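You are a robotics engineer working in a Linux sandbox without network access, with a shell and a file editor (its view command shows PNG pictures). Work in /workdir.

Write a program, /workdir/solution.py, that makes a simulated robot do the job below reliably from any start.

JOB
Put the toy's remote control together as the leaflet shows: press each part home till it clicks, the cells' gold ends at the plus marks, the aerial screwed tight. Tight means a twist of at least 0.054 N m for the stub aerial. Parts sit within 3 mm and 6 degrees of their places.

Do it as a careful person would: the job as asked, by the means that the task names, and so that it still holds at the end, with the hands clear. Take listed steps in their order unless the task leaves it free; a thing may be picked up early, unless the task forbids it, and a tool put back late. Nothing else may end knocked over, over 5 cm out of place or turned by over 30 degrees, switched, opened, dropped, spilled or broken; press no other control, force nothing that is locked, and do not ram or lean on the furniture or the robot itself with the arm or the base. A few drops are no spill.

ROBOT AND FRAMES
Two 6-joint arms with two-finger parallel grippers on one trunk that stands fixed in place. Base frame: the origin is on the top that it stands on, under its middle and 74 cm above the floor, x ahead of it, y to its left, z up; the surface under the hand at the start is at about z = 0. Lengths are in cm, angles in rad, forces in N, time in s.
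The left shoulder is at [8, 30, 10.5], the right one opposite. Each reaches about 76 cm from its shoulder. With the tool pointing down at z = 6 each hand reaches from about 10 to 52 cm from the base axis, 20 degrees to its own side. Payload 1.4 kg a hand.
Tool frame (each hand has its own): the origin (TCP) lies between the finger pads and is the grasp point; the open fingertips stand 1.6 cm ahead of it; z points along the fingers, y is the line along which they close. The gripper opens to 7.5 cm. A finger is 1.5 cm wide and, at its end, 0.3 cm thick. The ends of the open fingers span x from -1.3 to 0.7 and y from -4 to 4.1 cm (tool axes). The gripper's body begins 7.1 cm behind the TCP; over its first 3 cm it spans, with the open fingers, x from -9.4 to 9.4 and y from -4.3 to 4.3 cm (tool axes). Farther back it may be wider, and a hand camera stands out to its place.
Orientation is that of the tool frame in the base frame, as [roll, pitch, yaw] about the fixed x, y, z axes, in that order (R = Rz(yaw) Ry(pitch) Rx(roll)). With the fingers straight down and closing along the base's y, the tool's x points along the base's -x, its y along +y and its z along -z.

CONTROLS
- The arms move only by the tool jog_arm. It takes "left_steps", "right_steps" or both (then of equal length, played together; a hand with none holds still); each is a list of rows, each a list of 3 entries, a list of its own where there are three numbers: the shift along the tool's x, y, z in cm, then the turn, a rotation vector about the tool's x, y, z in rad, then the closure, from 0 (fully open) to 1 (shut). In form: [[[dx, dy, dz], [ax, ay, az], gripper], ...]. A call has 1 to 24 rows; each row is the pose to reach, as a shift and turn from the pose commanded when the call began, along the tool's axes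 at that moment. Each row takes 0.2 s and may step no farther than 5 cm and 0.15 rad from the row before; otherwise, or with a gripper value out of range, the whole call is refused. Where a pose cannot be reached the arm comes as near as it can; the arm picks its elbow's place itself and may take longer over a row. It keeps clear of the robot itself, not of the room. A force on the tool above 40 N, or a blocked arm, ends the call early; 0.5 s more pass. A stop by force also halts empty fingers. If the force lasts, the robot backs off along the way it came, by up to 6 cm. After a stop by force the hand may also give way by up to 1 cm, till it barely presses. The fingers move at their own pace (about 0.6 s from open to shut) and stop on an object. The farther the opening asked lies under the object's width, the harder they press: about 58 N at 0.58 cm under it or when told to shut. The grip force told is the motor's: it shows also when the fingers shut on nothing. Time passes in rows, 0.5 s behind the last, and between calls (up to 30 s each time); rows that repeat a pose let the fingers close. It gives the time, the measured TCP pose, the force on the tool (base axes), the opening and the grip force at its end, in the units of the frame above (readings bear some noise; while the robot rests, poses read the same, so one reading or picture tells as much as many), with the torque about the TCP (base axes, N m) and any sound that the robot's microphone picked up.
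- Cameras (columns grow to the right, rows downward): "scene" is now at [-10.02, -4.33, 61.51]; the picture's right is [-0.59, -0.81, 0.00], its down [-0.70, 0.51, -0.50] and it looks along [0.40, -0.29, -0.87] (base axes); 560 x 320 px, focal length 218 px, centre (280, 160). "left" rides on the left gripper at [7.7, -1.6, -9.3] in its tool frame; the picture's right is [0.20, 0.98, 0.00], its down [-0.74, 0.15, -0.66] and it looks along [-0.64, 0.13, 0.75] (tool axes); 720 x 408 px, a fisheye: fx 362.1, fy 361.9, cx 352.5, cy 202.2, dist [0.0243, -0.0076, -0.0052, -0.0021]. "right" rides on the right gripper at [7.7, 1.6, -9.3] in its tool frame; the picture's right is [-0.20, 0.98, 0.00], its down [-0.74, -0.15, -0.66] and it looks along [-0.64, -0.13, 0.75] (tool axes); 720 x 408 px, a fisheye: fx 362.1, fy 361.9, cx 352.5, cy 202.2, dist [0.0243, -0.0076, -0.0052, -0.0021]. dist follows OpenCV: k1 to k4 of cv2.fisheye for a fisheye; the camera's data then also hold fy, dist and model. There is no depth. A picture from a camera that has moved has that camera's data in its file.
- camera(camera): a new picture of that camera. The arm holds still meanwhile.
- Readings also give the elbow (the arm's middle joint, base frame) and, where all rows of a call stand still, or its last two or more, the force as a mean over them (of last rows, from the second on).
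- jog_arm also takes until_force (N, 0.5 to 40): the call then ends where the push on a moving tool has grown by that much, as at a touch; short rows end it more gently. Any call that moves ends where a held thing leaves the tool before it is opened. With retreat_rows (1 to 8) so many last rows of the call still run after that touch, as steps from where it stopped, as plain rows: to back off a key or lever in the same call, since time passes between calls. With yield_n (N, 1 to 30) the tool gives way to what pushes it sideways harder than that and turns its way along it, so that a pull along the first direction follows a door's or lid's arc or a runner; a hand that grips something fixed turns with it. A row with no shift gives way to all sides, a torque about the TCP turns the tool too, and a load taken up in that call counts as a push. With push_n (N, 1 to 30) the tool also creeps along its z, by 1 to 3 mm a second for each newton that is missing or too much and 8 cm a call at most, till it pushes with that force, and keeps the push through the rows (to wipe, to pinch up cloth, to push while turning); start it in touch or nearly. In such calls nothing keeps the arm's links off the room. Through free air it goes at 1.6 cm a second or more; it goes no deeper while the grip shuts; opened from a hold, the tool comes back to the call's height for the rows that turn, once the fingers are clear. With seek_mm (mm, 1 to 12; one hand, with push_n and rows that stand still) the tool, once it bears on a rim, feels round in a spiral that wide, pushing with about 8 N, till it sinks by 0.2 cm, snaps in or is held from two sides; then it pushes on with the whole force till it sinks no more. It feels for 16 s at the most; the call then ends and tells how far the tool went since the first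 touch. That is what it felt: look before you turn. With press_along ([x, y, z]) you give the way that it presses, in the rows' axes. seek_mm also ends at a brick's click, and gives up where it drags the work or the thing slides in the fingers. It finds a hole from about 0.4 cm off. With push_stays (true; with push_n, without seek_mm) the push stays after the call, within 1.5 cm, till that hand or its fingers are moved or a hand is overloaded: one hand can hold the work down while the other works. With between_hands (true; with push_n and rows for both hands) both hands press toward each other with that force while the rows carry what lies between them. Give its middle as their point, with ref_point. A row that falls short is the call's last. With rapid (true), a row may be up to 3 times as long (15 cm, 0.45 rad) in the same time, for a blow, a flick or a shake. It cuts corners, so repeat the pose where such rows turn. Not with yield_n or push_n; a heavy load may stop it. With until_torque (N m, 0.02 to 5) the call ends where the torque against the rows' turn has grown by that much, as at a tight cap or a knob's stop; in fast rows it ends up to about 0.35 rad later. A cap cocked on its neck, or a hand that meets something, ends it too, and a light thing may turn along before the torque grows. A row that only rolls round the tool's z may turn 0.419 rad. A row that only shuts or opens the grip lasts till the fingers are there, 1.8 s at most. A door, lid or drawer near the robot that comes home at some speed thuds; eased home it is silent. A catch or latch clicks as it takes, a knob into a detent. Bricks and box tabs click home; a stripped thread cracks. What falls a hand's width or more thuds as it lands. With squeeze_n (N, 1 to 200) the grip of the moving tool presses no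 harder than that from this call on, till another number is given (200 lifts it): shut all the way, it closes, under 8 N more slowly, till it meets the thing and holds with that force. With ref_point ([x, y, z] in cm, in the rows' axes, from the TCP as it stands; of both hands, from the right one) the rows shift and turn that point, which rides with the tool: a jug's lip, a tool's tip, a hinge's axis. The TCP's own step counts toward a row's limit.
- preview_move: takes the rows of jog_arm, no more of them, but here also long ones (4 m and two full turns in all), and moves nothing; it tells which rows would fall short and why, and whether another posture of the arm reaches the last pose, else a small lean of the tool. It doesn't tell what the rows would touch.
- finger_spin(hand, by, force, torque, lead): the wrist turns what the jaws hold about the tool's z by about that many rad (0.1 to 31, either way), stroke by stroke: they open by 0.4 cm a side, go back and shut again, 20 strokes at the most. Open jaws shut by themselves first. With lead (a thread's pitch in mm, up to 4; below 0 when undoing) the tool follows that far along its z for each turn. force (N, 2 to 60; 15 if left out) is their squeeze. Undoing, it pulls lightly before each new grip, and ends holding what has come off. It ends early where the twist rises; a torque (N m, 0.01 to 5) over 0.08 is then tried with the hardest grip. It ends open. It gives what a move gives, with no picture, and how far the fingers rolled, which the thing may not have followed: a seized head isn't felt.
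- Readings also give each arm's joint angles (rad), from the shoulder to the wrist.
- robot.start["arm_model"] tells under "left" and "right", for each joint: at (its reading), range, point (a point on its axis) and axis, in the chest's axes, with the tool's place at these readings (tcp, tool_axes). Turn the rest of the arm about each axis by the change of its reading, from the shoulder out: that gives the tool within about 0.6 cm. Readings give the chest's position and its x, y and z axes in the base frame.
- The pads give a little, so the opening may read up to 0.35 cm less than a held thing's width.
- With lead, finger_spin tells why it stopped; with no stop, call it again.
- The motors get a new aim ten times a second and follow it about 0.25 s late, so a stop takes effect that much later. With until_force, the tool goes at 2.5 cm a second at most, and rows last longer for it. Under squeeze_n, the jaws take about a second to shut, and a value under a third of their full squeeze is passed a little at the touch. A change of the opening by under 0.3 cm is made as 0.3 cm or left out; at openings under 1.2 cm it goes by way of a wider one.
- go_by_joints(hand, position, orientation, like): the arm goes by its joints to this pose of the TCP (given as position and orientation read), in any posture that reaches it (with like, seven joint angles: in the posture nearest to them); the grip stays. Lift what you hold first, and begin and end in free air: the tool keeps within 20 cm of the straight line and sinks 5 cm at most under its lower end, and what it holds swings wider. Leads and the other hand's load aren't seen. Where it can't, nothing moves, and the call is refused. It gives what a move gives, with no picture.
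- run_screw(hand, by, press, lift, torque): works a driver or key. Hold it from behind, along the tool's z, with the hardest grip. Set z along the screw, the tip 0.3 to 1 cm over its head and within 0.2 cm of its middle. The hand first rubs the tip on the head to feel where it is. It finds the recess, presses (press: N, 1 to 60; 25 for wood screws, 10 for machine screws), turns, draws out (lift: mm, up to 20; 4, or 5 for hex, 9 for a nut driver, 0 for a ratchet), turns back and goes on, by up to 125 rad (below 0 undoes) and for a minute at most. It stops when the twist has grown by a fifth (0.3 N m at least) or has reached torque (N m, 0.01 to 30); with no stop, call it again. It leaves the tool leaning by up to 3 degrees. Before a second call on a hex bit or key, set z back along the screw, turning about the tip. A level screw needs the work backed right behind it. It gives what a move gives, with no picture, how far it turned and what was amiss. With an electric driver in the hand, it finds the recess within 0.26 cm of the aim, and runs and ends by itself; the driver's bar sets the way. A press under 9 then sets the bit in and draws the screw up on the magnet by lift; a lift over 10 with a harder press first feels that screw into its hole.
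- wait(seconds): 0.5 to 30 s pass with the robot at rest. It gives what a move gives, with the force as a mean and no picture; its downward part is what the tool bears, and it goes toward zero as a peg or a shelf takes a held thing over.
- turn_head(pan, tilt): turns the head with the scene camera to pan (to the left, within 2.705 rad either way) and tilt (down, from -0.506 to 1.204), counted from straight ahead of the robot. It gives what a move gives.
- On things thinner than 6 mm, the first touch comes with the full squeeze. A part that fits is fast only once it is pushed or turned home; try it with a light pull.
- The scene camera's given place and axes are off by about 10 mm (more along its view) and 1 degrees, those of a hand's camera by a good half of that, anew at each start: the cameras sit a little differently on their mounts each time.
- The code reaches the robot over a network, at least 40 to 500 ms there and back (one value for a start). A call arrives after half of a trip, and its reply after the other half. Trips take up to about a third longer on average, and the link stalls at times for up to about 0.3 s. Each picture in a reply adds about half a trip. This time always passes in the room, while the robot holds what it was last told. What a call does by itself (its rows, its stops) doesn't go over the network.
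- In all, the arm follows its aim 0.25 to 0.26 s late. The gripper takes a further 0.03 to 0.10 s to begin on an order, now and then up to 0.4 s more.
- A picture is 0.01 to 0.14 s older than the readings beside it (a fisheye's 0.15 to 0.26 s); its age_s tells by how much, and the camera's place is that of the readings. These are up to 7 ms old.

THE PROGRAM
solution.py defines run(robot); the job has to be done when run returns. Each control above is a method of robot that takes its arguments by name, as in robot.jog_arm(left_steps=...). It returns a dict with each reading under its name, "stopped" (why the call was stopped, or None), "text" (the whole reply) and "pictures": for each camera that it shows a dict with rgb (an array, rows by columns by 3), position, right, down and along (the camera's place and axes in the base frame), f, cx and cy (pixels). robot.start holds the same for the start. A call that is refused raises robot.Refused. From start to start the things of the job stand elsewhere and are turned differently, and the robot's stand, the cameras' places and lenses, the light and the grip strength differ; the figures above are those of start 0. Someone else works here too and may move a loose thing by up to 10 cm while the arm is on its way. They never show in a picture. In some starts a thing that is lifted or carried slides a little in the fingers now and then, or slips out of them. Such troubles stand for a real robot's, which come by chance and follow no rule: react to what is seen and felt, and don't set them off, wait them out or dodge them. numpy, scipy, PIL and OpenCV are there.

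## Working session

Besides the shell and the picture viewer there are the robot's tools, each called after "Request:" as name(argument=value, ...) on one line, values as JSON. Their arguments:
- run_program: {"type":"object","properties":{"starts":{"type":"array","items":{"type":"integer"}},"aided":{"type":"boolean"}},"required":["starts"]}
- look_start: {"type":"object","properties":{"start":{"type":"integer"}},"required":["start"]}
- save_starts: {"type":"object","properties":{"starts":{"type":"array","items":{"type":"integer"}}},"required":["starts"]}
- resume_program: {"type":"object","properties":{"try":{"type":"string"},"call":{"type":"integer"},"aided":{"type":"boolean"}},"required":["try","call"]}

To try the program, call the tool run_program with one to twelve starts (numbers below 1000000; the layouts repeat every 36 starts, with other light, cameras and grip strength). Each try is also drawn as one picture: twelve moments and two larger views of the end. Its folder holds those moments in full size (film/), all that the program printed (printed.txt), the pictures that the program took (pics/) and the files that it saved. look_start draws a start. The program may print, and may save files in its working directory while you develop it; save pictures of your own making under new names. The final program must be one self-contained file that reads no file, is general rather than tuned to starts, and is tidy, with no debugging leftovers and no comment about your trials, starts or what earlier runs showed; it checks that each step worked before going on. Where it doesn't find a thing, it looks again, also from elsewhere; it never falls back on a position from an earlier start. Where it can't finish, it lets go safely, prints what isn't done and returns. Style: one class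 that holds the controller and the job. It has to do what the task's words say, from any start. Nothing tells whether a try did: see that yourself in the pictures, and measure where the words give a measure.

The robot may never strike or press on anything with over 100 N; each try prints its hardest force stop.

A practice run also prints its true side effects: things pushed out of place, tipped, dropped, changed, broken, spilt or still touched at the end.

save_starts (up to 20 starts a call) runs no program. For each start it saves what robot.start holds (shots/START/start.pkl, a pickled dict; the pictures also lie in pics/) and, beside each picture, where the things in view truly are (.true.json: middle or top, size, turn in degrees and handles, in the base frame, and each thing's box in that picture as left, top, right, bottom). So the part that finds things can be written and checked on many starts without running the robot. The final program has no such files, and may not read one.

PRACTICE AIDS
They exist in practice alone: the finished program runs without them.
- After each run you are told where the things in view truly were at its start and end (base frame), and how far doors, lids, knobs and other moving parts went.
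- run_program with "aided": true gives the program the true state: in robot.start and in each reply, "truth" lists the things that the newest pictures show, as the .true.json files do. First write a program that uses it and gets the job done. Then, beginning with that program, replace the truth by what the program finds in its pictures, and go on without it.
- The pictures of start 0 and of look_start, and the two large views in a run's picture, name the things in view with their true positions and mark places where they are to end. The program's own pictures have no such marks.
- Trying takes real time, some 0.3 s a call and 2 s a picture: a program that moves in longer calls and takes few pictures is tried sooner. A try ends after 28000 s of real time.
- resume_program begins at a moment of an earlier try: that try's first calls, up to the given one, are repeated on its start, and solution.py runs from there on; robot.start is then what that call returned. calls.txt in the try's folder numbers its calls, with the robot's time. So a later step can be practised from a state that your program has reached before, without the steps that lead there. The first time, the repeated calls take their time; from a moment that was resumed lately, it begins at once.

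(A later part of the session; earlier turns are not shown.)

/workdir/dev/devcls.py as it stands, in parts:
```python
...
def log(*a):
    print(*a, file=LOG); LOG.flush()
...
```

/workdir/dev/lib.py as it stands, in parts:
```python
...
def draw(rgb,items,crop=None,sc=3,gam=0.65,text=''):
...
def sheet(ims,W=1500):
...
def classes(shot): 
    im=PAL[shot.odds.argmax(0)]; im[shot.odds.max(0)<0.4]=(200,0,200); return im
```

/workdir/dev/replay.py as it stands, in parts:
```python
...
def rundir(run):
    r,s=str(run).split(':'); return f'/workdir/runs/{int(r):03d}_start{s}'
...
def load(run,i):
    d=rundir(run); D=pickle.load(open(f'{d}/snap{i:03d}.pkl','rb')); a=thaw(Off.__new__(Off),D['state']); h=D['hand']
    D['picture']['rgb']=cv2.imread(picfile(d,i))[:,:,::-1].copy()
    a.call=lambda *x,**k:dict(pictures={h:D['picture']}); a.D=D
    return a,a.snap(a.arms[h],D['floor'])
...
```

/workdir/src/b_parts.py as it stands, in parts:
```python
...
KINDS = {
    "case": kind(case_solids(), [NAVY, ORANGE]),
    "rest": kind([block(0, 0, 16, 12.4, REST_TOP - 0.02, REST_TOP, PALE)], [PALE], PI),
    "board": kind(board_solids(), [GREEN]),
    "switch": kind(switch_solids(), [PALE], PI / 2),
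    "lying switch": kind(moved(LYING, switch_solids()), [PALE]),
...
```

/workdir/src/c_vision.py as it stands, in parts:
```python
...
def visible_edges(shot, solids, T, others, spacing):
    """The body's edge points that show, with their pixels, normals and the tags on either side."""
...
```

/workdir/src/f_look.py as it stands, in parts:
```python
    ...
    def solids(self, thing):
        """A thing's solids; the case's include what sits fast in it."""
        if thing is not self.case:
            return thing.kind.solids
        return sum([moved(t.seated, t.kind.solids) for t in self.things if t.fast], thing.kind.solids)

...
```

Request:
run_program(starts=[108,109,110,111,112,113,114,115,116,117,118,119], aided=true)

```text
start 108: the program ran to its end; ended at 1227 s after 793 calls; force stops 0; side effects: none; picture: runs/042_start108/film.png
truly, at the start (base frame, cm): remote control case middle [22.7, -13.3, 1.7], turned -19.0 degrees; horn button middle [35.5, -25.3, 0.9], turned -48.0 degrees; battery cell middle [19.0, 7.9, 0.7], turned 19.0 degrees; battery cell middle [29.1, 6.5, 1.3], turned -52.0 degrees; circuit board middle [35.7, 6.9, 2.0], turned -113.0 degrees; lever switch middle [18.0, -26.5, 1.0], turned 47.0 degrees; lever switch middle [29.7, -33.3, 1.0], turned -152.0 degrees; radio module middle [27.1, -43.7, 0.5], turned -19.0 degrees; face cover middle [15.3, -56.9, 0.7], turned 169.0 degrees; lever knob middle [23.8, -23.9, 0.6], turned 22.0 degrees; stub aerial middle [27.4, 3.1, 4.2], turned -113.0 degrees; battery cover middle [42.3, -12.7, 0.6], turned 93.0 degrees; parts rest middle [32.4, 7.3, 0.8], turned -113.0 degrees; remote control leaflet middle [61.1, -8.8, 13.3], turned -91.0 degrees;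 core pin holder middle [31.0, 61.5, 1.0], turned -90.0 degrees
truly, at the end (base frame, cm): remote control case middle [16.6, -3.3, 1.7], turned 122.0 degrees; horn button middle [15.6, -3.9, 2.2], turned 91.0 degrees; battery cell middle [19.0, 8.0, 0.7], turned 19.0 degrees; battery cell middle [29.3, 6.6, 1.3], turned -52.0 degrees; lever switch middle [13.4, -0.4, 2.7], turned -147.0 degrees; lever switch middle [17.7, -7.3, 2.7], turned 123.0 degrees; face cover middle [15.5, -3.9, 1.9], turned 122.0 degrees; lever knob middle [17.8, -7.3, 3.9], turned 100.0 degrees; lever knob middle [13.4, -0.4, 3.9], turned 134.0 degrees; stub aerial middle [13.0, 8.5, 0.6], turned -43.0 degrees; battery cover middle [42.3, -12.7, 0.6], turned 93.0 degrees; parts rest middle [32.5, 7.4, 0.8], turned -113.0 degrees
Stopped because the fingers missed the aerial. Not done: aerial, cell, cell, battery cover

start 109: the program ran to its end; ended at 1267 s after 712 calls; force stops 0; side effects: none; picture: runs/042_start109/film.png
truly, at the start (base frame, cm): remote control case middle [54.5, -39.1, 1.7], turned 35.0 degrees; horn button middle [32.9, -36.6, 0.9], turned 144.0 degrees; battery cell middle [5.2, -10.7, 0.7], turned 104.0 degrees; battery cell middle [11.3, -2.9, 0.7], turned 18.0 degrees; circuit board middle [15.7, 13.4, 2.0], turned -45.0 degrees; lever switch middle [30.4, -12.9, 1.0], turned -163.0 degrees; lever switch middle [40.7, -14.4, 1.0], turned -44.0 degrees; radio module middle [38.2, -20.1, 0.5], turned -32.0 degrees; face cover middle [22.4, -19.6, 0.7], turned 112.0 degrees; lever knob middle [31.7, 8.8, 0.6], turned 44.0 degrees; lever knob middle [48.1, -17.2, 0.6], turned -165.0 degrees; stub aerial middle [16.1,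 4.2, 4.2], turned -45.0 degrees; battery cover middle [45.6, -6.2, 0.6], turned -50.0 degrees; parts rest middle [14.1, 10.5, 0.8], turned -45.0 degrees; remote control leaflet middle [52.0, 9.7, 13.3], turned -41.0 degrees
truly, at the end (base frame, cm): remote control case middle [34.6, 7.4, 1.7], turned -41.0 degrees; horn button middle [35.4, 8.3, 2.2], turned 129.0 degrees; battery cell middle [5.2, -10.7, 0.7], turned 104.0 degrees; battery cell middle [11.3, -2.9, 0.7], turned 18.0 degrees; lever switch middle [38.4, 5.6, 2.7], turned -41.0 degrees; lever switch middle [32.3, 11.0, 2.7], turned -41.0 degrees; face cover middle [35.4, 8.3, 1.9], turned -41.0 degrees; lever knob middle [38.4, 5.5, 3.9], turned 35.0 degrees; lever knob middle [32.3, 11.0, 3.9], turned -171.0 degrees; stub aerial middle [40.5, 3.8, 6.6], turned -41.0 degrees; battery cover middle [45.6, -6.2, 0.6], turned -50.0 degrees; remote control leaflet middle [52.1, 9.7, 13.3], turned -41.0 degrees; parts rest middle [14.1, 10.5, 0.8], turned -45.0 degrees
Stopped because no hand reaches the place for the aerial. Not done: aerial, cell, cell, battery cover

start 110: the program ran to its end; ended at 1863 s after 1068 calls; force stops 0; side effects: none; picture: runs/042_start110/film.png
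truly, at the start (base frame, cm): remote control case middle [16.5, 0.7, 1.7], turned -170.0 degrees; horn button middle [32.3, -6.1, 0.9], turned 38.0 degrees; battery cell middle [17.1, 27.1, 1.1], turned 45.0 degrees; battery cell middle [34.4, 26.7, 0.7], turned -111.0 degrees; circuit board middle [27.7, 25.0, 2.0], turned -90.0 degrees; lever switch middle [21.4, -34.9, 1.0], turned 69.0 degrees; lever switch middle [19.6, -23.1, 1.0], turned 117.0 degrees; radio module middle [20.9, -13.3, 0.5], turned 64.0 degrees; face cover middle [45.1, -27.2, 0.7], turned 27.0 degrees; lever knob middle [37.0, 7.5, 0.6], turned -101.0 degrees; lever knob middle [25.6, -33.1, 0.6], turned 22.0 degrees; stub aerial middle [21.5, 18.2, 4.2], turned -90.0 degrees; battery cover middle [7.4, 14.6, 0.6], turned 32.0 degrees; parts rest middle [24.5, 24.0, 0.8], turned -90.0 degrees; remote control leaflet middle [53.5, 11.1, 13.3], turned -93.0 degrees
truly, at the end (base frame, cm): remote control case middle [18.7, 3.0, 1.7], turned 17.0 degrees; horn button middle [18.4, 4.1, 2.2], turned -161.0 degrees; lever switch middle [14.5, 2.9, 2.7], turned 17.0 degrees; lever switch middle [22.3, 5.3, 2.7], turned 18.0 degrees; face cover middle [18.4, 4.2, 1.9], turned 17.0 degrees; lever knob middle [22.3, 5.3, 3.9], turned -46.0 degrees; lever knob middle [14.5, 2.9, 3.9], turned -32.0 degrees; stub aerial middle [24.9, 6.2, 6.3], turned 75.0 degrees; battery cover middle [19.3, 1.2, 1.8], turned 17.0 degrees; parts rest middle [24.5, 24.0, 0.8], turned -90.0 degrees; remote control leaflet middle [53.5, 11.1, 13.3], turned -93.0 degrees

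start 111: the program ran to its end; ended at 545 s after 251 calls; force stops 0; side effects: none; picture: runs/042_start111/film.png
truly, at the start (base frame, cm): remote control case middle [28.4, -9.0, 1.7], turned 103.0 degrees; horn button middle [35.4, -23.2, 0.9], turned 109.0 degrees; battery cell middle [33.7, 15.8, 0.7], turned 147.0 degrees; battery cell middle [45.8, 15.3, 0.7], turned 71.0 degrees; circuit board middle [23.7, 23.2, 2.0], turned -69.0 degrees; lever switch middle [29.7, -21.1, 1.0], turned -51.0 degrees; lever switch middle [21.8, 2.4, 1.0], turned -39.0 degrees; radio module middle [36.7, -27.6, 0.5], turned -155.0 degrees; face cover middle [25.3, -36.3, 0.7], turned 93.0 degrees; lever knob middle [20.9, -14.3, 0.6], turned -11.0 degrees; stub aerial middle [20.3, 14.6, 4.2], turned -69.0 degrees; battery cover middle [39.6, -8.9, 0.6], turned 66.0 degrees; parts rest middle [21.1, 21.1, 0.8], turned -69.0 degrees; remote control leaflet middle [61.0, -0.7, 13.3], turned -89.0 degrees; core pin holder middle [31.0, 71.5, 1.0], turned -90.0 degrees
truly, at the end (base frame, cm): remote control case middle [25.7, -3.4, 1.7], turned 31.0 degrees; battery cell middle [33.7, 15.8, 0.7], turned 147.0 degrees; battery cell middle [45.8, 15.3, 0.7], turned 71.0 degrees; circuit board middle [25.1, -2.5, 1.7], turned 31.0 degrees; lever switch middle [29.7, -21.1, 1.0], turned -51.0 degrees; lever switch middle [21.8, 2.4, 1.0], turned -39.0 degrees; face cover middle [25.3, -36.3, 0.7], turned 93.0 degrees; lever knob middle [20.9, -14.3, 0.6], turned -11.0 degrees; lever knob middle [13.0, -35.1, 0.6], turned -104.0 degrees; stub aerial middle [20.3, 14.6, 4.2], turned -69.0 degrees; battery cover middle [39.6, -8.9, 0.6], turned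 66.0 degrees; parts rest middle [21.1, 21.1, 0.8], turned -69.0 degrees; remote control leaflet middle [61.0, -0.7, 13.3], turned -89.0 degrees
Stopped because the lying switch is not where it was. Not done: switch, switch, button, module, face cover, knob, knob, aerial, cell, cell, battery cover

start 112: the program ran to its end; ended at 861 s after 545 calls; force stops 0; side effects: none; picture: runs/042_start112/film.png
truly, at the start (base frame, cm): remote control case middle [32.7, -17.8, 1.7], turned 154.0 degrees; horn button middle [34.6, -51.2, 0.9], turned -162.0 degrees; battery cell middle [5.4, 10.8, 0.7], turned -175.0 degrees; battery cell middle [14.7, 9.2, 0.7], turned 174.0 degrees; circuit board middle [39.7, 7.4, 2.0], turned -79.0 degrees; lever switch middle [13.2, -44.1, 1.0], turned 174.0 degrees; radio module middle [37.8, -32.3, 0.5], turned 77.0 degrees; face cover middle [34.2, -41.8, 0.7], turned 160.0 degrees; lever knob middle [27.4, -27.2, 0.6], turned -77.0 degrees; stub aerial middle [34.9, -0.4, 4.2], turned -79.0 degrees; battery cover middle [15.6, -7.3, 0.6], turned 140.0 degrees; parts rest middle [36.7, 5.9, 0.8], turned -79.0 degrees; remote control leaflet middle [60.1, -9.4, 13.3], turned -94.0 degrees; core pin holder middle [31.0, 61.5, 1.0], turned -90.0 degrees
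truly, at the end (base frame, cm): remote control case middle [24.9, 4.3, 1.7], turned -90.0 degrees; horn button middle [26.0, 4.3, 2.2], turned -86.0 degrees; battery cell middle [5.4, 10.8, 0.7], turned -175.0 degrees; battery cell middle [14.7, 9.2, 0.7], turned 174.0 degrees; lever switch middle [26.0, 0.2, 2.7], turned 1.0 degrees; lever switch middle [26.0, 8.4, 2.7], turned -90.0 degrees; face cover middle [26.1, 4.3, 1.9], turned -89.0 degrees; lever knob middle [27.4, -27.2, 0.6], turned -77.0 degrees; stub aerial middle [34.9, -0.4, 4.2], turned -79.0 degrees; battery cover middle [15.6, -7.3, 0.6], turned 140.0 degrees; parts rest middle [36.7, 5.9, 0.8], turned -79.0 degrees; remote control leaflet middle [60.1, -9.4, 13.3], turned -94.0 degrees
Stopped because the knob is not where it was. Not done: knob, knob, aerial, cell, cell, battery cover

start 113: the program ran to its end; ended at 1054 s after 601 calls; force stops 0; side effects: none; picture: runs/042_start113/film.png
truly, at the start (base frame, cm): remote control case middle [40.0, -24.9, 1.7], turned -17.0 degrees; horn button middle [20.5, -51.1, 0.9], turned -10.0 degrees; battery cell middle [9.4, 7.1, 0.7], turned 15.0 degrees; battery cell middle [17.9, 5.5, 0.7], turned 104.0 degrees; circuit board middle [40.3, 10.7, 2.0], turned -102.0 degrees; lever switch middle [22.2, -5.9, 1.0], turned 124.0 degrees; lever switch middle [12.2, -11.9, 1.0], turned 27.0 degrees; radio module middle [26.4, -1.4, 0.5], turned 11.0 degrees; face cover middle [22.5, -19.5, 0.7], turned -163.0 degrees; lever knob middle [32.8, -49.4, 0.6], turned -115.0 degrees; lever knob middle [46.0, -39.4, 0.6], turned -9.0 degrees; stub aerial middle [32.8, 5.4, 4.2], turned -102.0 degrees; battery cover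 middle [39.7, -8.0, 0.6], turned -75.0 degrees; remote control leaflet middle [60.9, -23.4, 13.3], turned -88.0 degrees; parts rest middle [37.0, 10.4, 0.8], turned -102.0 degrees; core pin holder middle [31.0, 61.5, 1.0], turned -90.0 degrees
truly, at the end (base frame, cm): remote control case middle [21.9, 17.9, 1.7], turned 4.0 degrees; horn button middle [21.8, 19.0, 2.2], turned 180.0 degrees; battery cell middle [9.4, 7.1, 0.7], turned 15.0 degrees; battery cell middle [17.9, 5.5, 0.7], turned 104.0 degrees; circuit board middle [21.8, 19.0, 1.7], turned 4.0 degrees; lever switch middle [25.9, 19.3, 2.7], turned 5.0 degrees; lever switch middle [17.7, 18.7, 2.7], turned 93.0 degrees; radio module middle [19.9, 18.9, 1.8], turned -175.0 degrees; face cover middle [23.5, 25.7, 0.7], turned 4.0 degrees; lever knob middle [32.8, -49.4, 0.6], turned -115.0 degrees; lever knob middle [46.0, -39.4, 0.6], turned -9.0 degrees; stub aerial middle [32.8, 5.4, 4.2], turned -102.0 degrees; battery cover middle [39.7, -8.0, 0.6], turned -75.0 degrees; parts rest middle [37.0, 10.4, 0.8], turned -102.0 degrees; remote control leaflet middle [60.9, -23.4, 13.3], turned -88.0 degrees; core pin holder middle [31.0, 61.5, 1.0], turned -90.0 degrees
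Stopped because the face cover does not sit home. Not done: face cover, knob, knob, aerial, cell, cell, battery cover

start 114: the program ran to its end; ended at 1897 s after 1164 calls; force stops 0; side effects: none; picture: runs/042_start114/film.png
truly, at the start (base frame, cm): remote control case middle [34.8, -11.3, 1.7], turned 161.0 degrees; horn button middle [41.9, -30.6, 0.9], turned 179.0 degrees; battery cell middle [10.8, 10.3, 0.7], turned 93.0 degrees; battery cell middle [23.6, 23.3, 0.7], turned -90.0 degrees; circuit board middle [34.7, 8.0, 2.0], turned -91.0 degrees; lever switch middle [34.2, -45.6, 1.0], turned 33.0 degrees; lever switch middle [46.1, -17.7, 1.0], turned 61.0 degrees; radio module middle [14.2, -9.5, 0.5], turned 159.0 degrees; face cover middle [31.7, -33.7, 0.7], turned 130.0 degrees; stub aerial middle [28.4, 1.3, 4.2], turned -91.0 degrees; battery cover middle [44.8, 6.4, 0.6], turned -96.0 degrees; remote control leaflet middle [60.3, -14.0, 13.3], turned -90.0 degrees; parts rest middle [31.5, 7.0, 0.8], turned -91.0 degrees; core pin holder middle [31.0, 61.5, 1.0], turned -90.0 degrees
truly, at the end (base frame, cm): remote control case middle [19.6, 0.5, 1.7], turned -75.0 degrees; horn button middle [20.8, 0.8, 2.2], turned 165.0 degrees; lever switch middle [19.7, 4.7, 2.7], turned 15.0 degrees; lever switch middle [21.8, -3.2, 2.7], turned -76.0 degrees; face cover middle [20.8, 0.8, 1.9], turned -75.0 degrees; lever knob middle [19.7, 4.7, 3.9], turned 19.0 degrees; lever knob middle [21.8, -3.2, 3.9], turned -96.0 degrees; stub aerial middle [22.6, -5.8, 6.3], turned -159.0 degrees; battery cover middle [17.8, 0.0, 1.8], turned -75.0 degrees; parts rest middle [31.5, 7.0, 0.8], turned -91.0 degrees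; remote control leaflet middle [60.3, -14.0, 13.3], turned -90.0 degrees

start 115: the program ran to its end; ended at 531 s after 298 calls; force stops 0; side effects: none; picture: runs/042_start115/film.png
truly, at the start (base frame, cm): remote control case middle [11.5, -11.5, 1.7], turned -102.0 degrees; horn button middle [22.0, -17.2, 0.9], turned 2.0 degrees; battery cell middle [17.3, 6.2, 0.7], turned 130.0 degrees; battery cell middle [10.1, 17.1, 0.7], turned 84.0 degrees; circuit board middle [39.4, 20.6, 2.0], turned -101.0 degrees; lever switch middle [33.4, 0.9, 1.0], turned 47.0 degrees; lever switch middle [34.4, -15.3, 1.0], turned 138.0 degrees; radio module middle [25.6, -33.5, 0.5], turned -117.0 degrees; face cover middle [42.9, -26.8, 0.7], turned 110.0 degrees; stub aerial middle [32.0, 15.2, 4.2], turned -101.0 degrees; battery cover middle [39.8, -1.7, 0.6], turned -105.0 degrees; parts rest middle [36.0, 20.3, 0.8], turned -101.0 degrees; remote control leaflet middle [61.9, -0.4, 13.3], turned -89.0 degrees; core pin holder middle [31.0, 71.5, 1.0], turned -90.0 degrees
truly, at the end (base frame, cm): remote control case middle [22.7, -9.5, 1.7], turned -179.0 degrees; horn button middle [22.0, -17.2, 0.9], turned 2.0 degrees; battery cell middle [17.3, 6.2, 0.7], turned 130.0 degrees; battery cell middle [10.1, 17.1, 0.7], turned 84.0 degrees; circuit board middle [22.8, -10.7, 1.7], turned -179.0 degrees; lever switch middle [33.4, 0.9, 1.0], turned 47.0 degrees; lever switch middle [18.7, -10.7, 2.7], turned 180.0 degrees; radio module middle [25.6, -33.5, 0.5], turned -117.0 degrees; face cover middle [42.9, -26.8, 0.7], turned 110.0 degrees; lever knob middle [21.0, -2.6, 0.6], turned 58.0 degrees; lever knob middle [17.6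, -41.4, 0.6], turned -10.0 degrees; stub aerial middle [32.0, 15.2, 4.2], turned -101.0 degrees; battery cover middle [39.8, -1.7, 0.6], turned -105.0 degrees; parts rest middle [36.0, 20.3, 0.8], turned -101.0 degrees; remote control leaflet middle [61.9, -0.4, 13.3], turned -89.0 degrees
Stopped because the lying switch is not where it was. Not done: switch, button, module, face cover, knob, knob, aerial, cell, cell, battery cover

start 116: the program ran to its end; ended at 915 s after 506 calls; force stops 0; side effects: none; picture: runs/042_start116/film.png
truly, at the start (base frame, cm): remote control case middle [32.0, 0.1, 1.7], turned -40.0 degrees; battery cell middle [13.5, 24.4, 0.7], turned -153.0 degrees; battery cell middle [25.0, 32.7, 1.3], turned 4.0 degrees; circuit board middle [32.9, 31.6, 2.0], turned -89.0 degrees; lever switch middle [26.4, 11.2, 1.0], turned -22.0 degrees; lever switch middle [25.7, -13.7, 1.0], turned -167.0 degrees; radio module middle [23.3, -20.4, 0.5], turned -75.0 degrees; face cover middle [13.8, -10.3, 0.7], turned 160.0 degrees; lever knob middle [38.9, -10.5, 0.6], turned -136.0 degrees; lever knob middle [35.0, -9.6, 0.6], turned -168.0 degrees; stub aerial middle [26.9, 24.7, 4.2], turned -89.0 degrees; battery cover middle [43.9, 20.1, 0.6], turned 96.0 degrees; parts rest middle [29.8, 30.5, 0.8], turned -89.0 degrees; remote control leaflet middle [60.2, 3.4, 13.3], turned -91.0 degrees
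truly, at the end (base frame, cm): remote control case middle [24.9, 0.3, 1.7], turned -148.0 degrees; battery cell middle [13.5, 24.4, 0.7], turned -153.0 degrees; battery cell middle [25.0, 32.7, 1.3], turned 4.0 degrees; face cover middle [25.6, -0.7, 1.9], turned -148.0 degrees; lever knob middle [22.0, -2.8, 3.9], turned 33.0 degrees; lever knob middle [35.0, -9.6, 0.6], turned -168.0 degrees; stub aerial middle [26.9, 24.7, 4.2], turned -89.0 degrees; battery cover middle [43.9, 20.1, 0.6], turned 96.0 degrees; parts rest middle [29.8, 30.5, 0.8], turned -89.0 degrees; remote control leaflet middle [60.2, 3.4, 13.3], turned -91.0 degrees
Stopped because the knob is not where it was. Not done: knob, aerial, cell, cell, battery cover

start 117: the program ran to its end; ended at 1973 s after 1023 calls; force stops 0; side effects: none; picture: runs/042_start117/film.png
truly, at the start (base frame, cm): remote control case middle [31.5, 22.4, 1.7], turned -5.0 degrees; horn button middle [28.7, -7.6, 0.9], turned -26.0 degrees; battery cell middle [8.9, 48.8, 0.7], turned 153.0 degrees; battery cell middle [22.6, 35.1, 0.7], turned 139.0 degrees; circuit board middle [37.6, 41.4, 2.0], turned -82.0 degrees; lever switch middle [14.7, 7.6, 1.0], turned 41.0 degrees; lever switch middle [23.9, -16.0, 1.0], turned -122.0 degrees; radio module middle [41.9, 3.6, 0.5], turned -110.0 degrees; face cover middle [29.3, -27.1, 0.7], turned 110.0 degrees; lever knob middle [18.9, -6.6, 0.6], turned 66.0 degrees; stub aerial middle [32.4, 33.8, 4.2], turned -82.0 degrees; battery cover middle [31.7, 10.1, 0.6], turned -20.0 degrees; parts rest middle [34.6, 40.0, 0.8], turned -82.0 degrees; remote control leaflet middle [56.9, 21.8, 13.3], turned -88.0 degrees
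truly, at the end (base frame, cm): remote control case middle [34.9, -33.9, 2.6], turned -158.0 degrees; horn button middle [34.4, -32.8, 3.2], turned -139.0 degrees; battery cell middle [8.9, 48.8, 0.7], turned 153.0 degrees; battery cell middle [24.5, -18.1, 0.7], turned -111.0 degrees; lever switch middle [30.5, -34.2, 3.2], turned 111.0 degrees; lever switch middle [38.1, -31.0, 3.2], turned -157.0 degrees; face cover middle [34.6, -33.2, 3.6], turned -158.0 degrees; lever knob middle [30.1, -33.2, 2.7], turned -146.0 degrees; lever knob middle [37.7, -30.1, 2.7], turned -164.0 degrees; stub aerial middle [26.8, -32.2, 1.8], turned 162.0 degrees; battery cover middle [31.7, 10.1, 0.6], turned -20.0 degrees; parts rest middle [34.6, 40.0, 0.8], turned -82.0 degrees; remote control leaflet middle [56.9, 21.8, 13.3], turned -88.0 degrees
Stopped because not found: case. Not done: cell, cell, battery cover

start 118: the program ran to its end; ended at 2898 s after 2308 calls; force stops 0; side effects: none; picture: runs/042_start118/film.png
truly, at the start (base frame, cm): remote control case middle [17.1, 1.3, 1.7], turned -169.0 degrees; battery cell middle [37.2, 32.3, 1.3], turned -25.0 degrees; battery cell middle [16.3, 20.4, 0.7], turned 76.0 degrees; circuit board middle [43.2, 25.4, 2.0], turned -92.0 degrees; lever switch middle [29.7, -17.0, 1.0], turned 57.0 degrees; lever switch middle [28.9, 17.9, 1.0], turned 54.0 degrees; radio module middle [47.6, -9.4, 0.5], turned -47.0 degrees; face cover middle [33.6, -30.0, 0.7], turned -166.0 degrees; lever knob middle [36.5, -11.9, 0.6], turned -179.0 degrees; stub aerial middle [36.7, 18.9, 4.2], turned -92.0 degrees; battery cover middle [40.9, -1.1, 0.6], turned -88.0 degrees; parts rest middle [39.9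, 24.5, 0.8], turned -92.0 degrees; remote control leaflet middle [61.2, 5.5, 13.3], turned -88.0 degrees
truly, at the end (base frame, cm): remote control case middle [11.9, 3.9, 1.7], turned 153.0 degrees; horn button middle [11.4, 2.9, 2.2], turned -168.0 degrees; battery cell middle [37.2, 32.2, 1.3], turned -25.0 degrees; battery cell middle [16.3, 20.4, 0.7], turned 76.0 degrees; lever switch middle [15.0, 1.0, 2.7], turned -27.0 degrees; lever switch middle [7.7, 4.7, 2.7], turned 153.0 degrees; face cover middle [11.4, 2.8, 1.9], turned 153.0 degrees; lever knob middle [15.0, 1.0, 3.9], turned -25.0 degrees; lever knob middle [7.7, 4.7, 3.9], turned -76.0 degrees; stub aerial middle [5.3, 5.9, 6.3], turned 94.0 degrees; battery cover middle [40.9, -1.1, 0.6], turned -88.0 degrees; parts rest middle [39.9, 24.5, 0.8], turned -92.0 degrees
Stopped because the case is not where it was. Not done: aerial, cell, cell, battery cover

start 119: the program ran to its end; ended at 2195 s after 1462 calls; force stops 0; side effects: none; picture: runs/042_start119/film.png
truly, at the start (base frame, cm): remote control case middle [22.9, 5.6, 1.7], turned 3.0 degrees; battery cell middle [17.4, 19.7, 0.7], turned -22.0 degrees; battery cell middle [14.7, 24.4, 0.7], turned 160.0 degrees; circuit board middle [37.3, 21.3, 2.0], turned -125.0 degrees; lever switch middle [31.1, -3.8, 1.0], turned 107.0 degrees; lever switch middle [19.0, -15.3, 1.0], turned 163.0 degrees; radio module middle [17.8, -19.8, 0.5], turned 111.0 degrees; face cover middle [31.2, -32.1, 0.7], turned 16.0 degrees; lever knob middle [30.2, -15.8, 0.6], turned 153.0 degrees; lever knob middle [39.7, -38.9, 0.6], turned 100.0 degrees; stub aerial middle [28.3, 19.2, 4.2], turned -125.0 degrees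; battery cover middle [45.0, -11.3, 0.6], turned -115.0 degrees; parts rest middle [34.1, 22.3, 0.8], turned -125.0 degrees; remote control leaflet middle [61.5, -3.8, 13.3], turned -91.0 degrees; core pin holder middle [31.0, 71.5, 1.0], turned -90.0 degrees
truly, at the end (base frame, cm): remote control case middle [21.5, 1.6, 1.7], turned -5.0 degrees; horn button middle [21.7, 2.7, 2.2], turned 130.0 degrees; battery cell middle [24.2, -0.5, 1.4], turned -4.0 degrees; battery cell middle [18.6, 0.0, 1.4], turned -4.0 degrees; lever switch middle [25.7, 2.4, 2.7], turned -5.0 degrees; lever switch middle [17.6, 3.1, 2.7], turned -5.0 degrees; face cover middle [21.7, 2.8, 1.9], turned -5.0 degrees; lever knob middle [25.7, 2.4, 3.9], turned 177.0 degrees; lever knob middle [17.6, 3.1, 3.9], turned 89.0 degrees; stub aerial middle [28.4, 2.2, 6.3], turned -98.0 degrees; battery cover middle [21.0, -4.5, 0.6], turned 174.0 degrees; parts rest middle [34.1, 22.3, 0.8], turned -125.0 degrees; remote control leaflet middle [61.5, -3.8, 13.3], turned -91.0 degrees
Stopped because the case is not where it was. Not done: battery cover
```

```bash
cd /workdir && cat > dev/ov.sh <<'EOF'
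#!/bin/bash
# overview of a batch
for d in /workdir/runs/$(printf %03d $1)_start${2:-*}; do echo "== ${d##*_start}: $(grep -c . $d/printed.txt)"; awk '/^STEP/{step=$2":"$3} /TROUBLE/{c=$2; $1="";$2=""; k=step $0; if(k!=last){if(last!="")print "  ",first,last,"x" n; n=0; first=c}; last=k; n++} /SLIP|LANDED|Error/{print substr($0,1,150)} END{if(last!="")print "  ",first,last,"x" n}' $d/log.txt; done
EOF
chmod +x dev/ov.sh; dev/ov.sh 42
```

```text
== 108: 1
   SLIP face cover [27.7, -44.64, 5.01, 0.35, -0.85, -112.32] since grip 4.4
   LANDED [([27.8, -46.8, 0.7], [0.0, 1.4], -125.0, 0)]
   c362 7:face  the face cover has slipped out x1
   c388 7:face  the case is not where it was x1
   c529 10:aerial  the aerial is not where it was x1
   c654 10:aerial  the fingers missed the aerial x7
== 109: 1
   c184 4:switch  the lying switch is not where it was x1
   c217 4:switch  the switch is not where it was x1
   c488 10:aerial  the aerial is not where it was x1
   c565 10:aerial  the aerial does not go onto its pins x1
   c586 10:aerial  the aerial is not where it was x1
   c591 10:aerial  no hand reaches the place for the aerial x5
== 110: 0
   c353 7:face  the case is not where it was x1
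   c949 11:cell  the cell does not sit home x1
== 111: 1
   SLIP case [28.51, -9.69, 4.74, 0.0, 0.04, 101.96] since grip 2.6
   LANDED [([28.2, -9.0, 1.7], [0.0, 3.4], 104.0, 0)]
   c88 1:settle_case  the case has slipped out x1
   c163 3:switch  the lying switch is not where it was x8
== 112: 1
   c45 1:settle_case  the case has been moved x1
   SLIP lying switch [15.9, -36.26, 5.61, 0.89, -0.71, -156.54] since grip 6.4
   LANDED [([15.5, -36.6, 1.0], [0.0, 2.0], -171.0, 90), ([13.2, -44.1, 1.0], [0.0, 2.0], 174.0, 90)]
   c131 3:switch  the lying switch has slipped out x1
   c418 8:knob  the knob is not where it was x8
== 113: 1
   c374 7:face  a pose is out of reach x1
   c475 7:face  the face cover does not sit home x7
== 114: 0
   c215 3:switch  the switch has been moved x1
   c374 4:switch  the switch does not go onto its pins x1
   c1088 12:cell  the cell does not sit home x1
== 115: 1
   c115 3:switch  the lying switch has been moved x1
   c198 4:switch  the lying switch is not where it was x8
== 116: 1
   c408 9:knob  the knob is not where it was x8
== 117: 1
   SLIP board [37.69, 23.64, 11.9, 6.91, -11.68, -48.52] since grip 4.1
   LANDED [([38.6, 31.0, 1.0], [0.0, 2.0], -63.0, 4)]
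   c111 2:board  the board has slipped out x1
   c165 3:switch  the lying switch is not where it was x1
   c842 11:cell  the cell has been moved x1
   c923 11:cell  the cell does not sit home x1
== 118: 1
   c146 3:switch  the lying switch is not where it was x1
   c1488 10:aerial  the aerial is not tight x1
   c1775 10:aerial  a pose is out of reach x1
   c2040 10:aerial  the fingers missed the aerial x1
   c2063 10:aerial  the case is not where it was x3
   c2287 10:aerial  the fingers missed the aerial x1
   c2306 10:aerial  the case is not where it was x1
== 119: 1
   c246 5:button  the button is not where it was x1
   c263 5:button  the grip on the button failed x3
   c538 10:aerial  the aerial is not where it was x2
   c963 11:cell  the cell does not sit home x2
   c1059 12:cell  the cell does not sit home x2
   c1179 13:battery  the case is not where it was x2
   c1261 13:battery  the battery cover does not sit home x3
   c1381 13:battery  the case is not where it was x1
   c1422 13:battery  the battery cover does not sit home x1
   c1460 13:battery  the case is not where it was x1
```

```bash
cd /workdir && export OMP_NUM_THREADS=1; w(){ awk -v a="$2" -v n="$3" '$0~a{f=1} f&&n-->0' runs/042_start$1/log.txt | cut -c1-${4:-150}; echo ---; }; w 111 "STEP 3" 14; w 112 "STEP 8" 12; w 115 "STEP 4" 12; w 116 "STEP 9" 12
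```

```text
STEP 3 switch CHECKPOINT 154
 loc 156 l lying switch q0.85 s0.69 n112 [22.35, 1.67, 0.26, -0.02, -0.71, -39.75] e0.9 0.2s
   plan c156 ('lying switch', 'right', (0.0), (0.0))
 loc 160 r lying switch q0.76 s0.32 n145 [22.63, 2.08, 0.07, 0.12, 0.15, -39.41] e0.9 0.7s
 loc 163 r lying switch None 0.3s
   TROUBLE c163 the lying switch is not where it was
      at sight:1409 < pick:1421 < fetch:1346 < stand_up:1823 < bring:1833 < fit_part:1909
 loc 166 r case q0.89 s0.72 n1507 [26.15, -4.17, 0.13, 0.06, 0.34, 29.6] e0.9 0.3s
 loc 169 l lying switch q0.84 s0.64 n103 [22.33, 1.79, 0.34, -0.32, -0.57, -40.03] e0.8 0.2s
   plan c169 ('lying switch', 'right', (0.0), (0.0))
 loc 173 r lying switch q0.81 s0.43 n156 [22.59, 2.06, 0.05, -0.1, 0.24, -39.8] e0.9 0.2s
 loc 176 r lying switch None 0.3s
   TROUBLE c176 the lying switch is not where it was
      at sight:1409 < pick:1421 < fetch:1346 < stand_up:1823 < bring:1833 < fit_part:1909
---
STEP 8 knob CHECKPOINT 404
 loc 406 r knob None 0.2s
 loc 408 r knob None 0.3s
 loc 411 l knob None 0.3s
 loc 414 r knob q0.79 s0.41 n23 [34.66, -0.32, 0.65, 0.22, -0.02, -0.52] e27.8 WRONG 0.1s
   plan c414 ('knob', 'left', (1.460538678651107), (0.0))
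 loc 418 l knob None 0.3s
   TROUBLE c418 the knob is not where it was
      at sight:1409 < pick:1421 < fetch:1346 < bring:1834 < fit_part:1909
 loc 422 l case q0.83 s0.66 n1476 [24.74, 4.2, -0.0, -0.62, -0.04, -90.2] e0.2 0.2s
 loc 425 r knob q0.79 s0.45 n34 [34.57, -0.39, 0.77, 0.16, 0.07, 2.5] e27.8 WRONG 0.1s
   plan c425 ('knob', 'left', (1.395438558522694), (0.0))
---
STEP 4 switch CHECKPOINT 189
 loc 191 l lying switch q0.77 s0.67 n103 [33.1, 0.63, -0.05, -0.42, -0.38, 47.09] e0.4 0.2s
   plan c191 ('lying switch', 'right', (0.09238156710724894), (0.0))
 loc 195 r lying switch q0.85 s0.35 n145 [32.45, 0.48, -0.11, 0.39, -0.01, 45.28] e1.0 0.7s
 loc 198 r lying switch None 0.4s
   TROUBLE c198 the lying switch is not where it was
      at sight:1409 < pick:1421 < fetch:1346 < stand_up:1823 < bring:1833 < fit_part:1909
 loc 201 r case q0.76 s0.59 n1544 [22.12, -9.95, 0.03, -0.43, 0.19, 179.88] e0.7 0.3s
 loc 204 l lying switch q0.80 s0.72 n104 [32.77, 0.51, 0.14, -0.68, -0.67, 47.29] e0.8 0.2s
   plan c204 ('lying switch', 'right', (0.03998434433412079), (0.0))
 loc 208 r lying switch q0.82 s0.43 n142 [32.53, 0.46, -0.1, 0.42, -0.69, 44.82] e1.0 0.2s
 loc 212 r lying switch None 0.6s
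---
STEP 9 knob CHECKPOINT 398
 loc 400 l knob q0.58 s0.56 n63 [26.84, 24.69, 0.73, -0.4, -0.04, 37.75] e27.9 WRONG 0.3s
   plan c400 ('knob', 'left', (0.0), (0.0))
 loc 403 l knob q0.59 s0.60 n71 [26.78, 24.8, 0.61, 0.04, 0.19, 9.11] e28.0 WRONG 0.2s
 loc 408 l knob None 0.1s
   TROUBLE c408 the knob is not where it was
      at sight:1409 < pick:1421 < fetch:1346 < bring:1834 < fit_part:1909
 loc 412 l case q0.83 s0.70 n1468 [24.12, 0.15, -0.06, 0.09, -0.2, -149.92] e0.8 0.3s
 loc 414 l knob q0.56 s0.58 n60 [26.85, 24.75, 0.72, -0.31, -0.16, 35.31] e28.0 WRONG 0.3s
   plan c414 ('knob', 'left', (0.0), (0.0))
 loc 417 l knob q0.58 s0.62 n76 [26.79, 24.78, 0.7, 0.04, -0.33, 16.43] e28.0 WRONG 0.2s
 loc 421 l knob q0.47 s0.53 n69 [26.78, 24.78, 0.72, 0.45, 0.41, 37.07] e28.0 WRONG 0.1s
---
```

```bash
cd /workdir && export OMP_NUM_THREADS=1; cat > dev/cat.py <<'EOF'
# cat.py scale crop run:start:ids ...
import sys,os,cv2,numpy as np
exec(open('/workdir/dev/replay.py').read())
sc=float(sys.argv[1]); mode=sys.argv[2]; ims=[]
for spec in sys.argv[3:]:
  run_,ids=spec.rsplit(':',1); d=rundir(run_)
  for i in ids.split(','):
    raw=i.endswith('r'); cl=i.endswith('c'); i=int(i.rstrip('rc')); a,shot=load(run_,i); F=[]
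    try:
        f=open(f'{d}/fit{i:03d}.pkl','rb')
        while not raw: F.append(pickle.load(f))
    except (EOFError,FileNotFoundError): pass
    F=[(n,a.solids(a.case) if n=='case' else KINDS[n].solids,T) for n,s,T in F]
    F=list({(n,)+tuple((T[:3,3]/3).round()):(n,s,T) for n,s,T in F}.values())
    items=[visible_edges(shot,s,T,[(b[1],b[2]) for b in F if b[0]!=n],0.12/sc).pixels for n,s,T in F]
    crop=None if mode=='auto' and items else [0,0,720,408] if mode in('full','auto') else [int(v) for v in mode.split(',')]
    ims.append(draw(classes(shot)[:,:,::-1] if cl else a.D['picture']['rgb'],items[-1:] if crop is None else items,crop,sc,text=f'{run_}:{i}'))
cv2.imwrite('/workdir/pics/m.png',sheet(ims,1560))
EOF
python dev/cat.py 2 260,70,450,230 42:111:160,163,163c 42:115:195,198,198c 42:112:406,411,414 42:116:400,403,408
```

```text
(no output)
```

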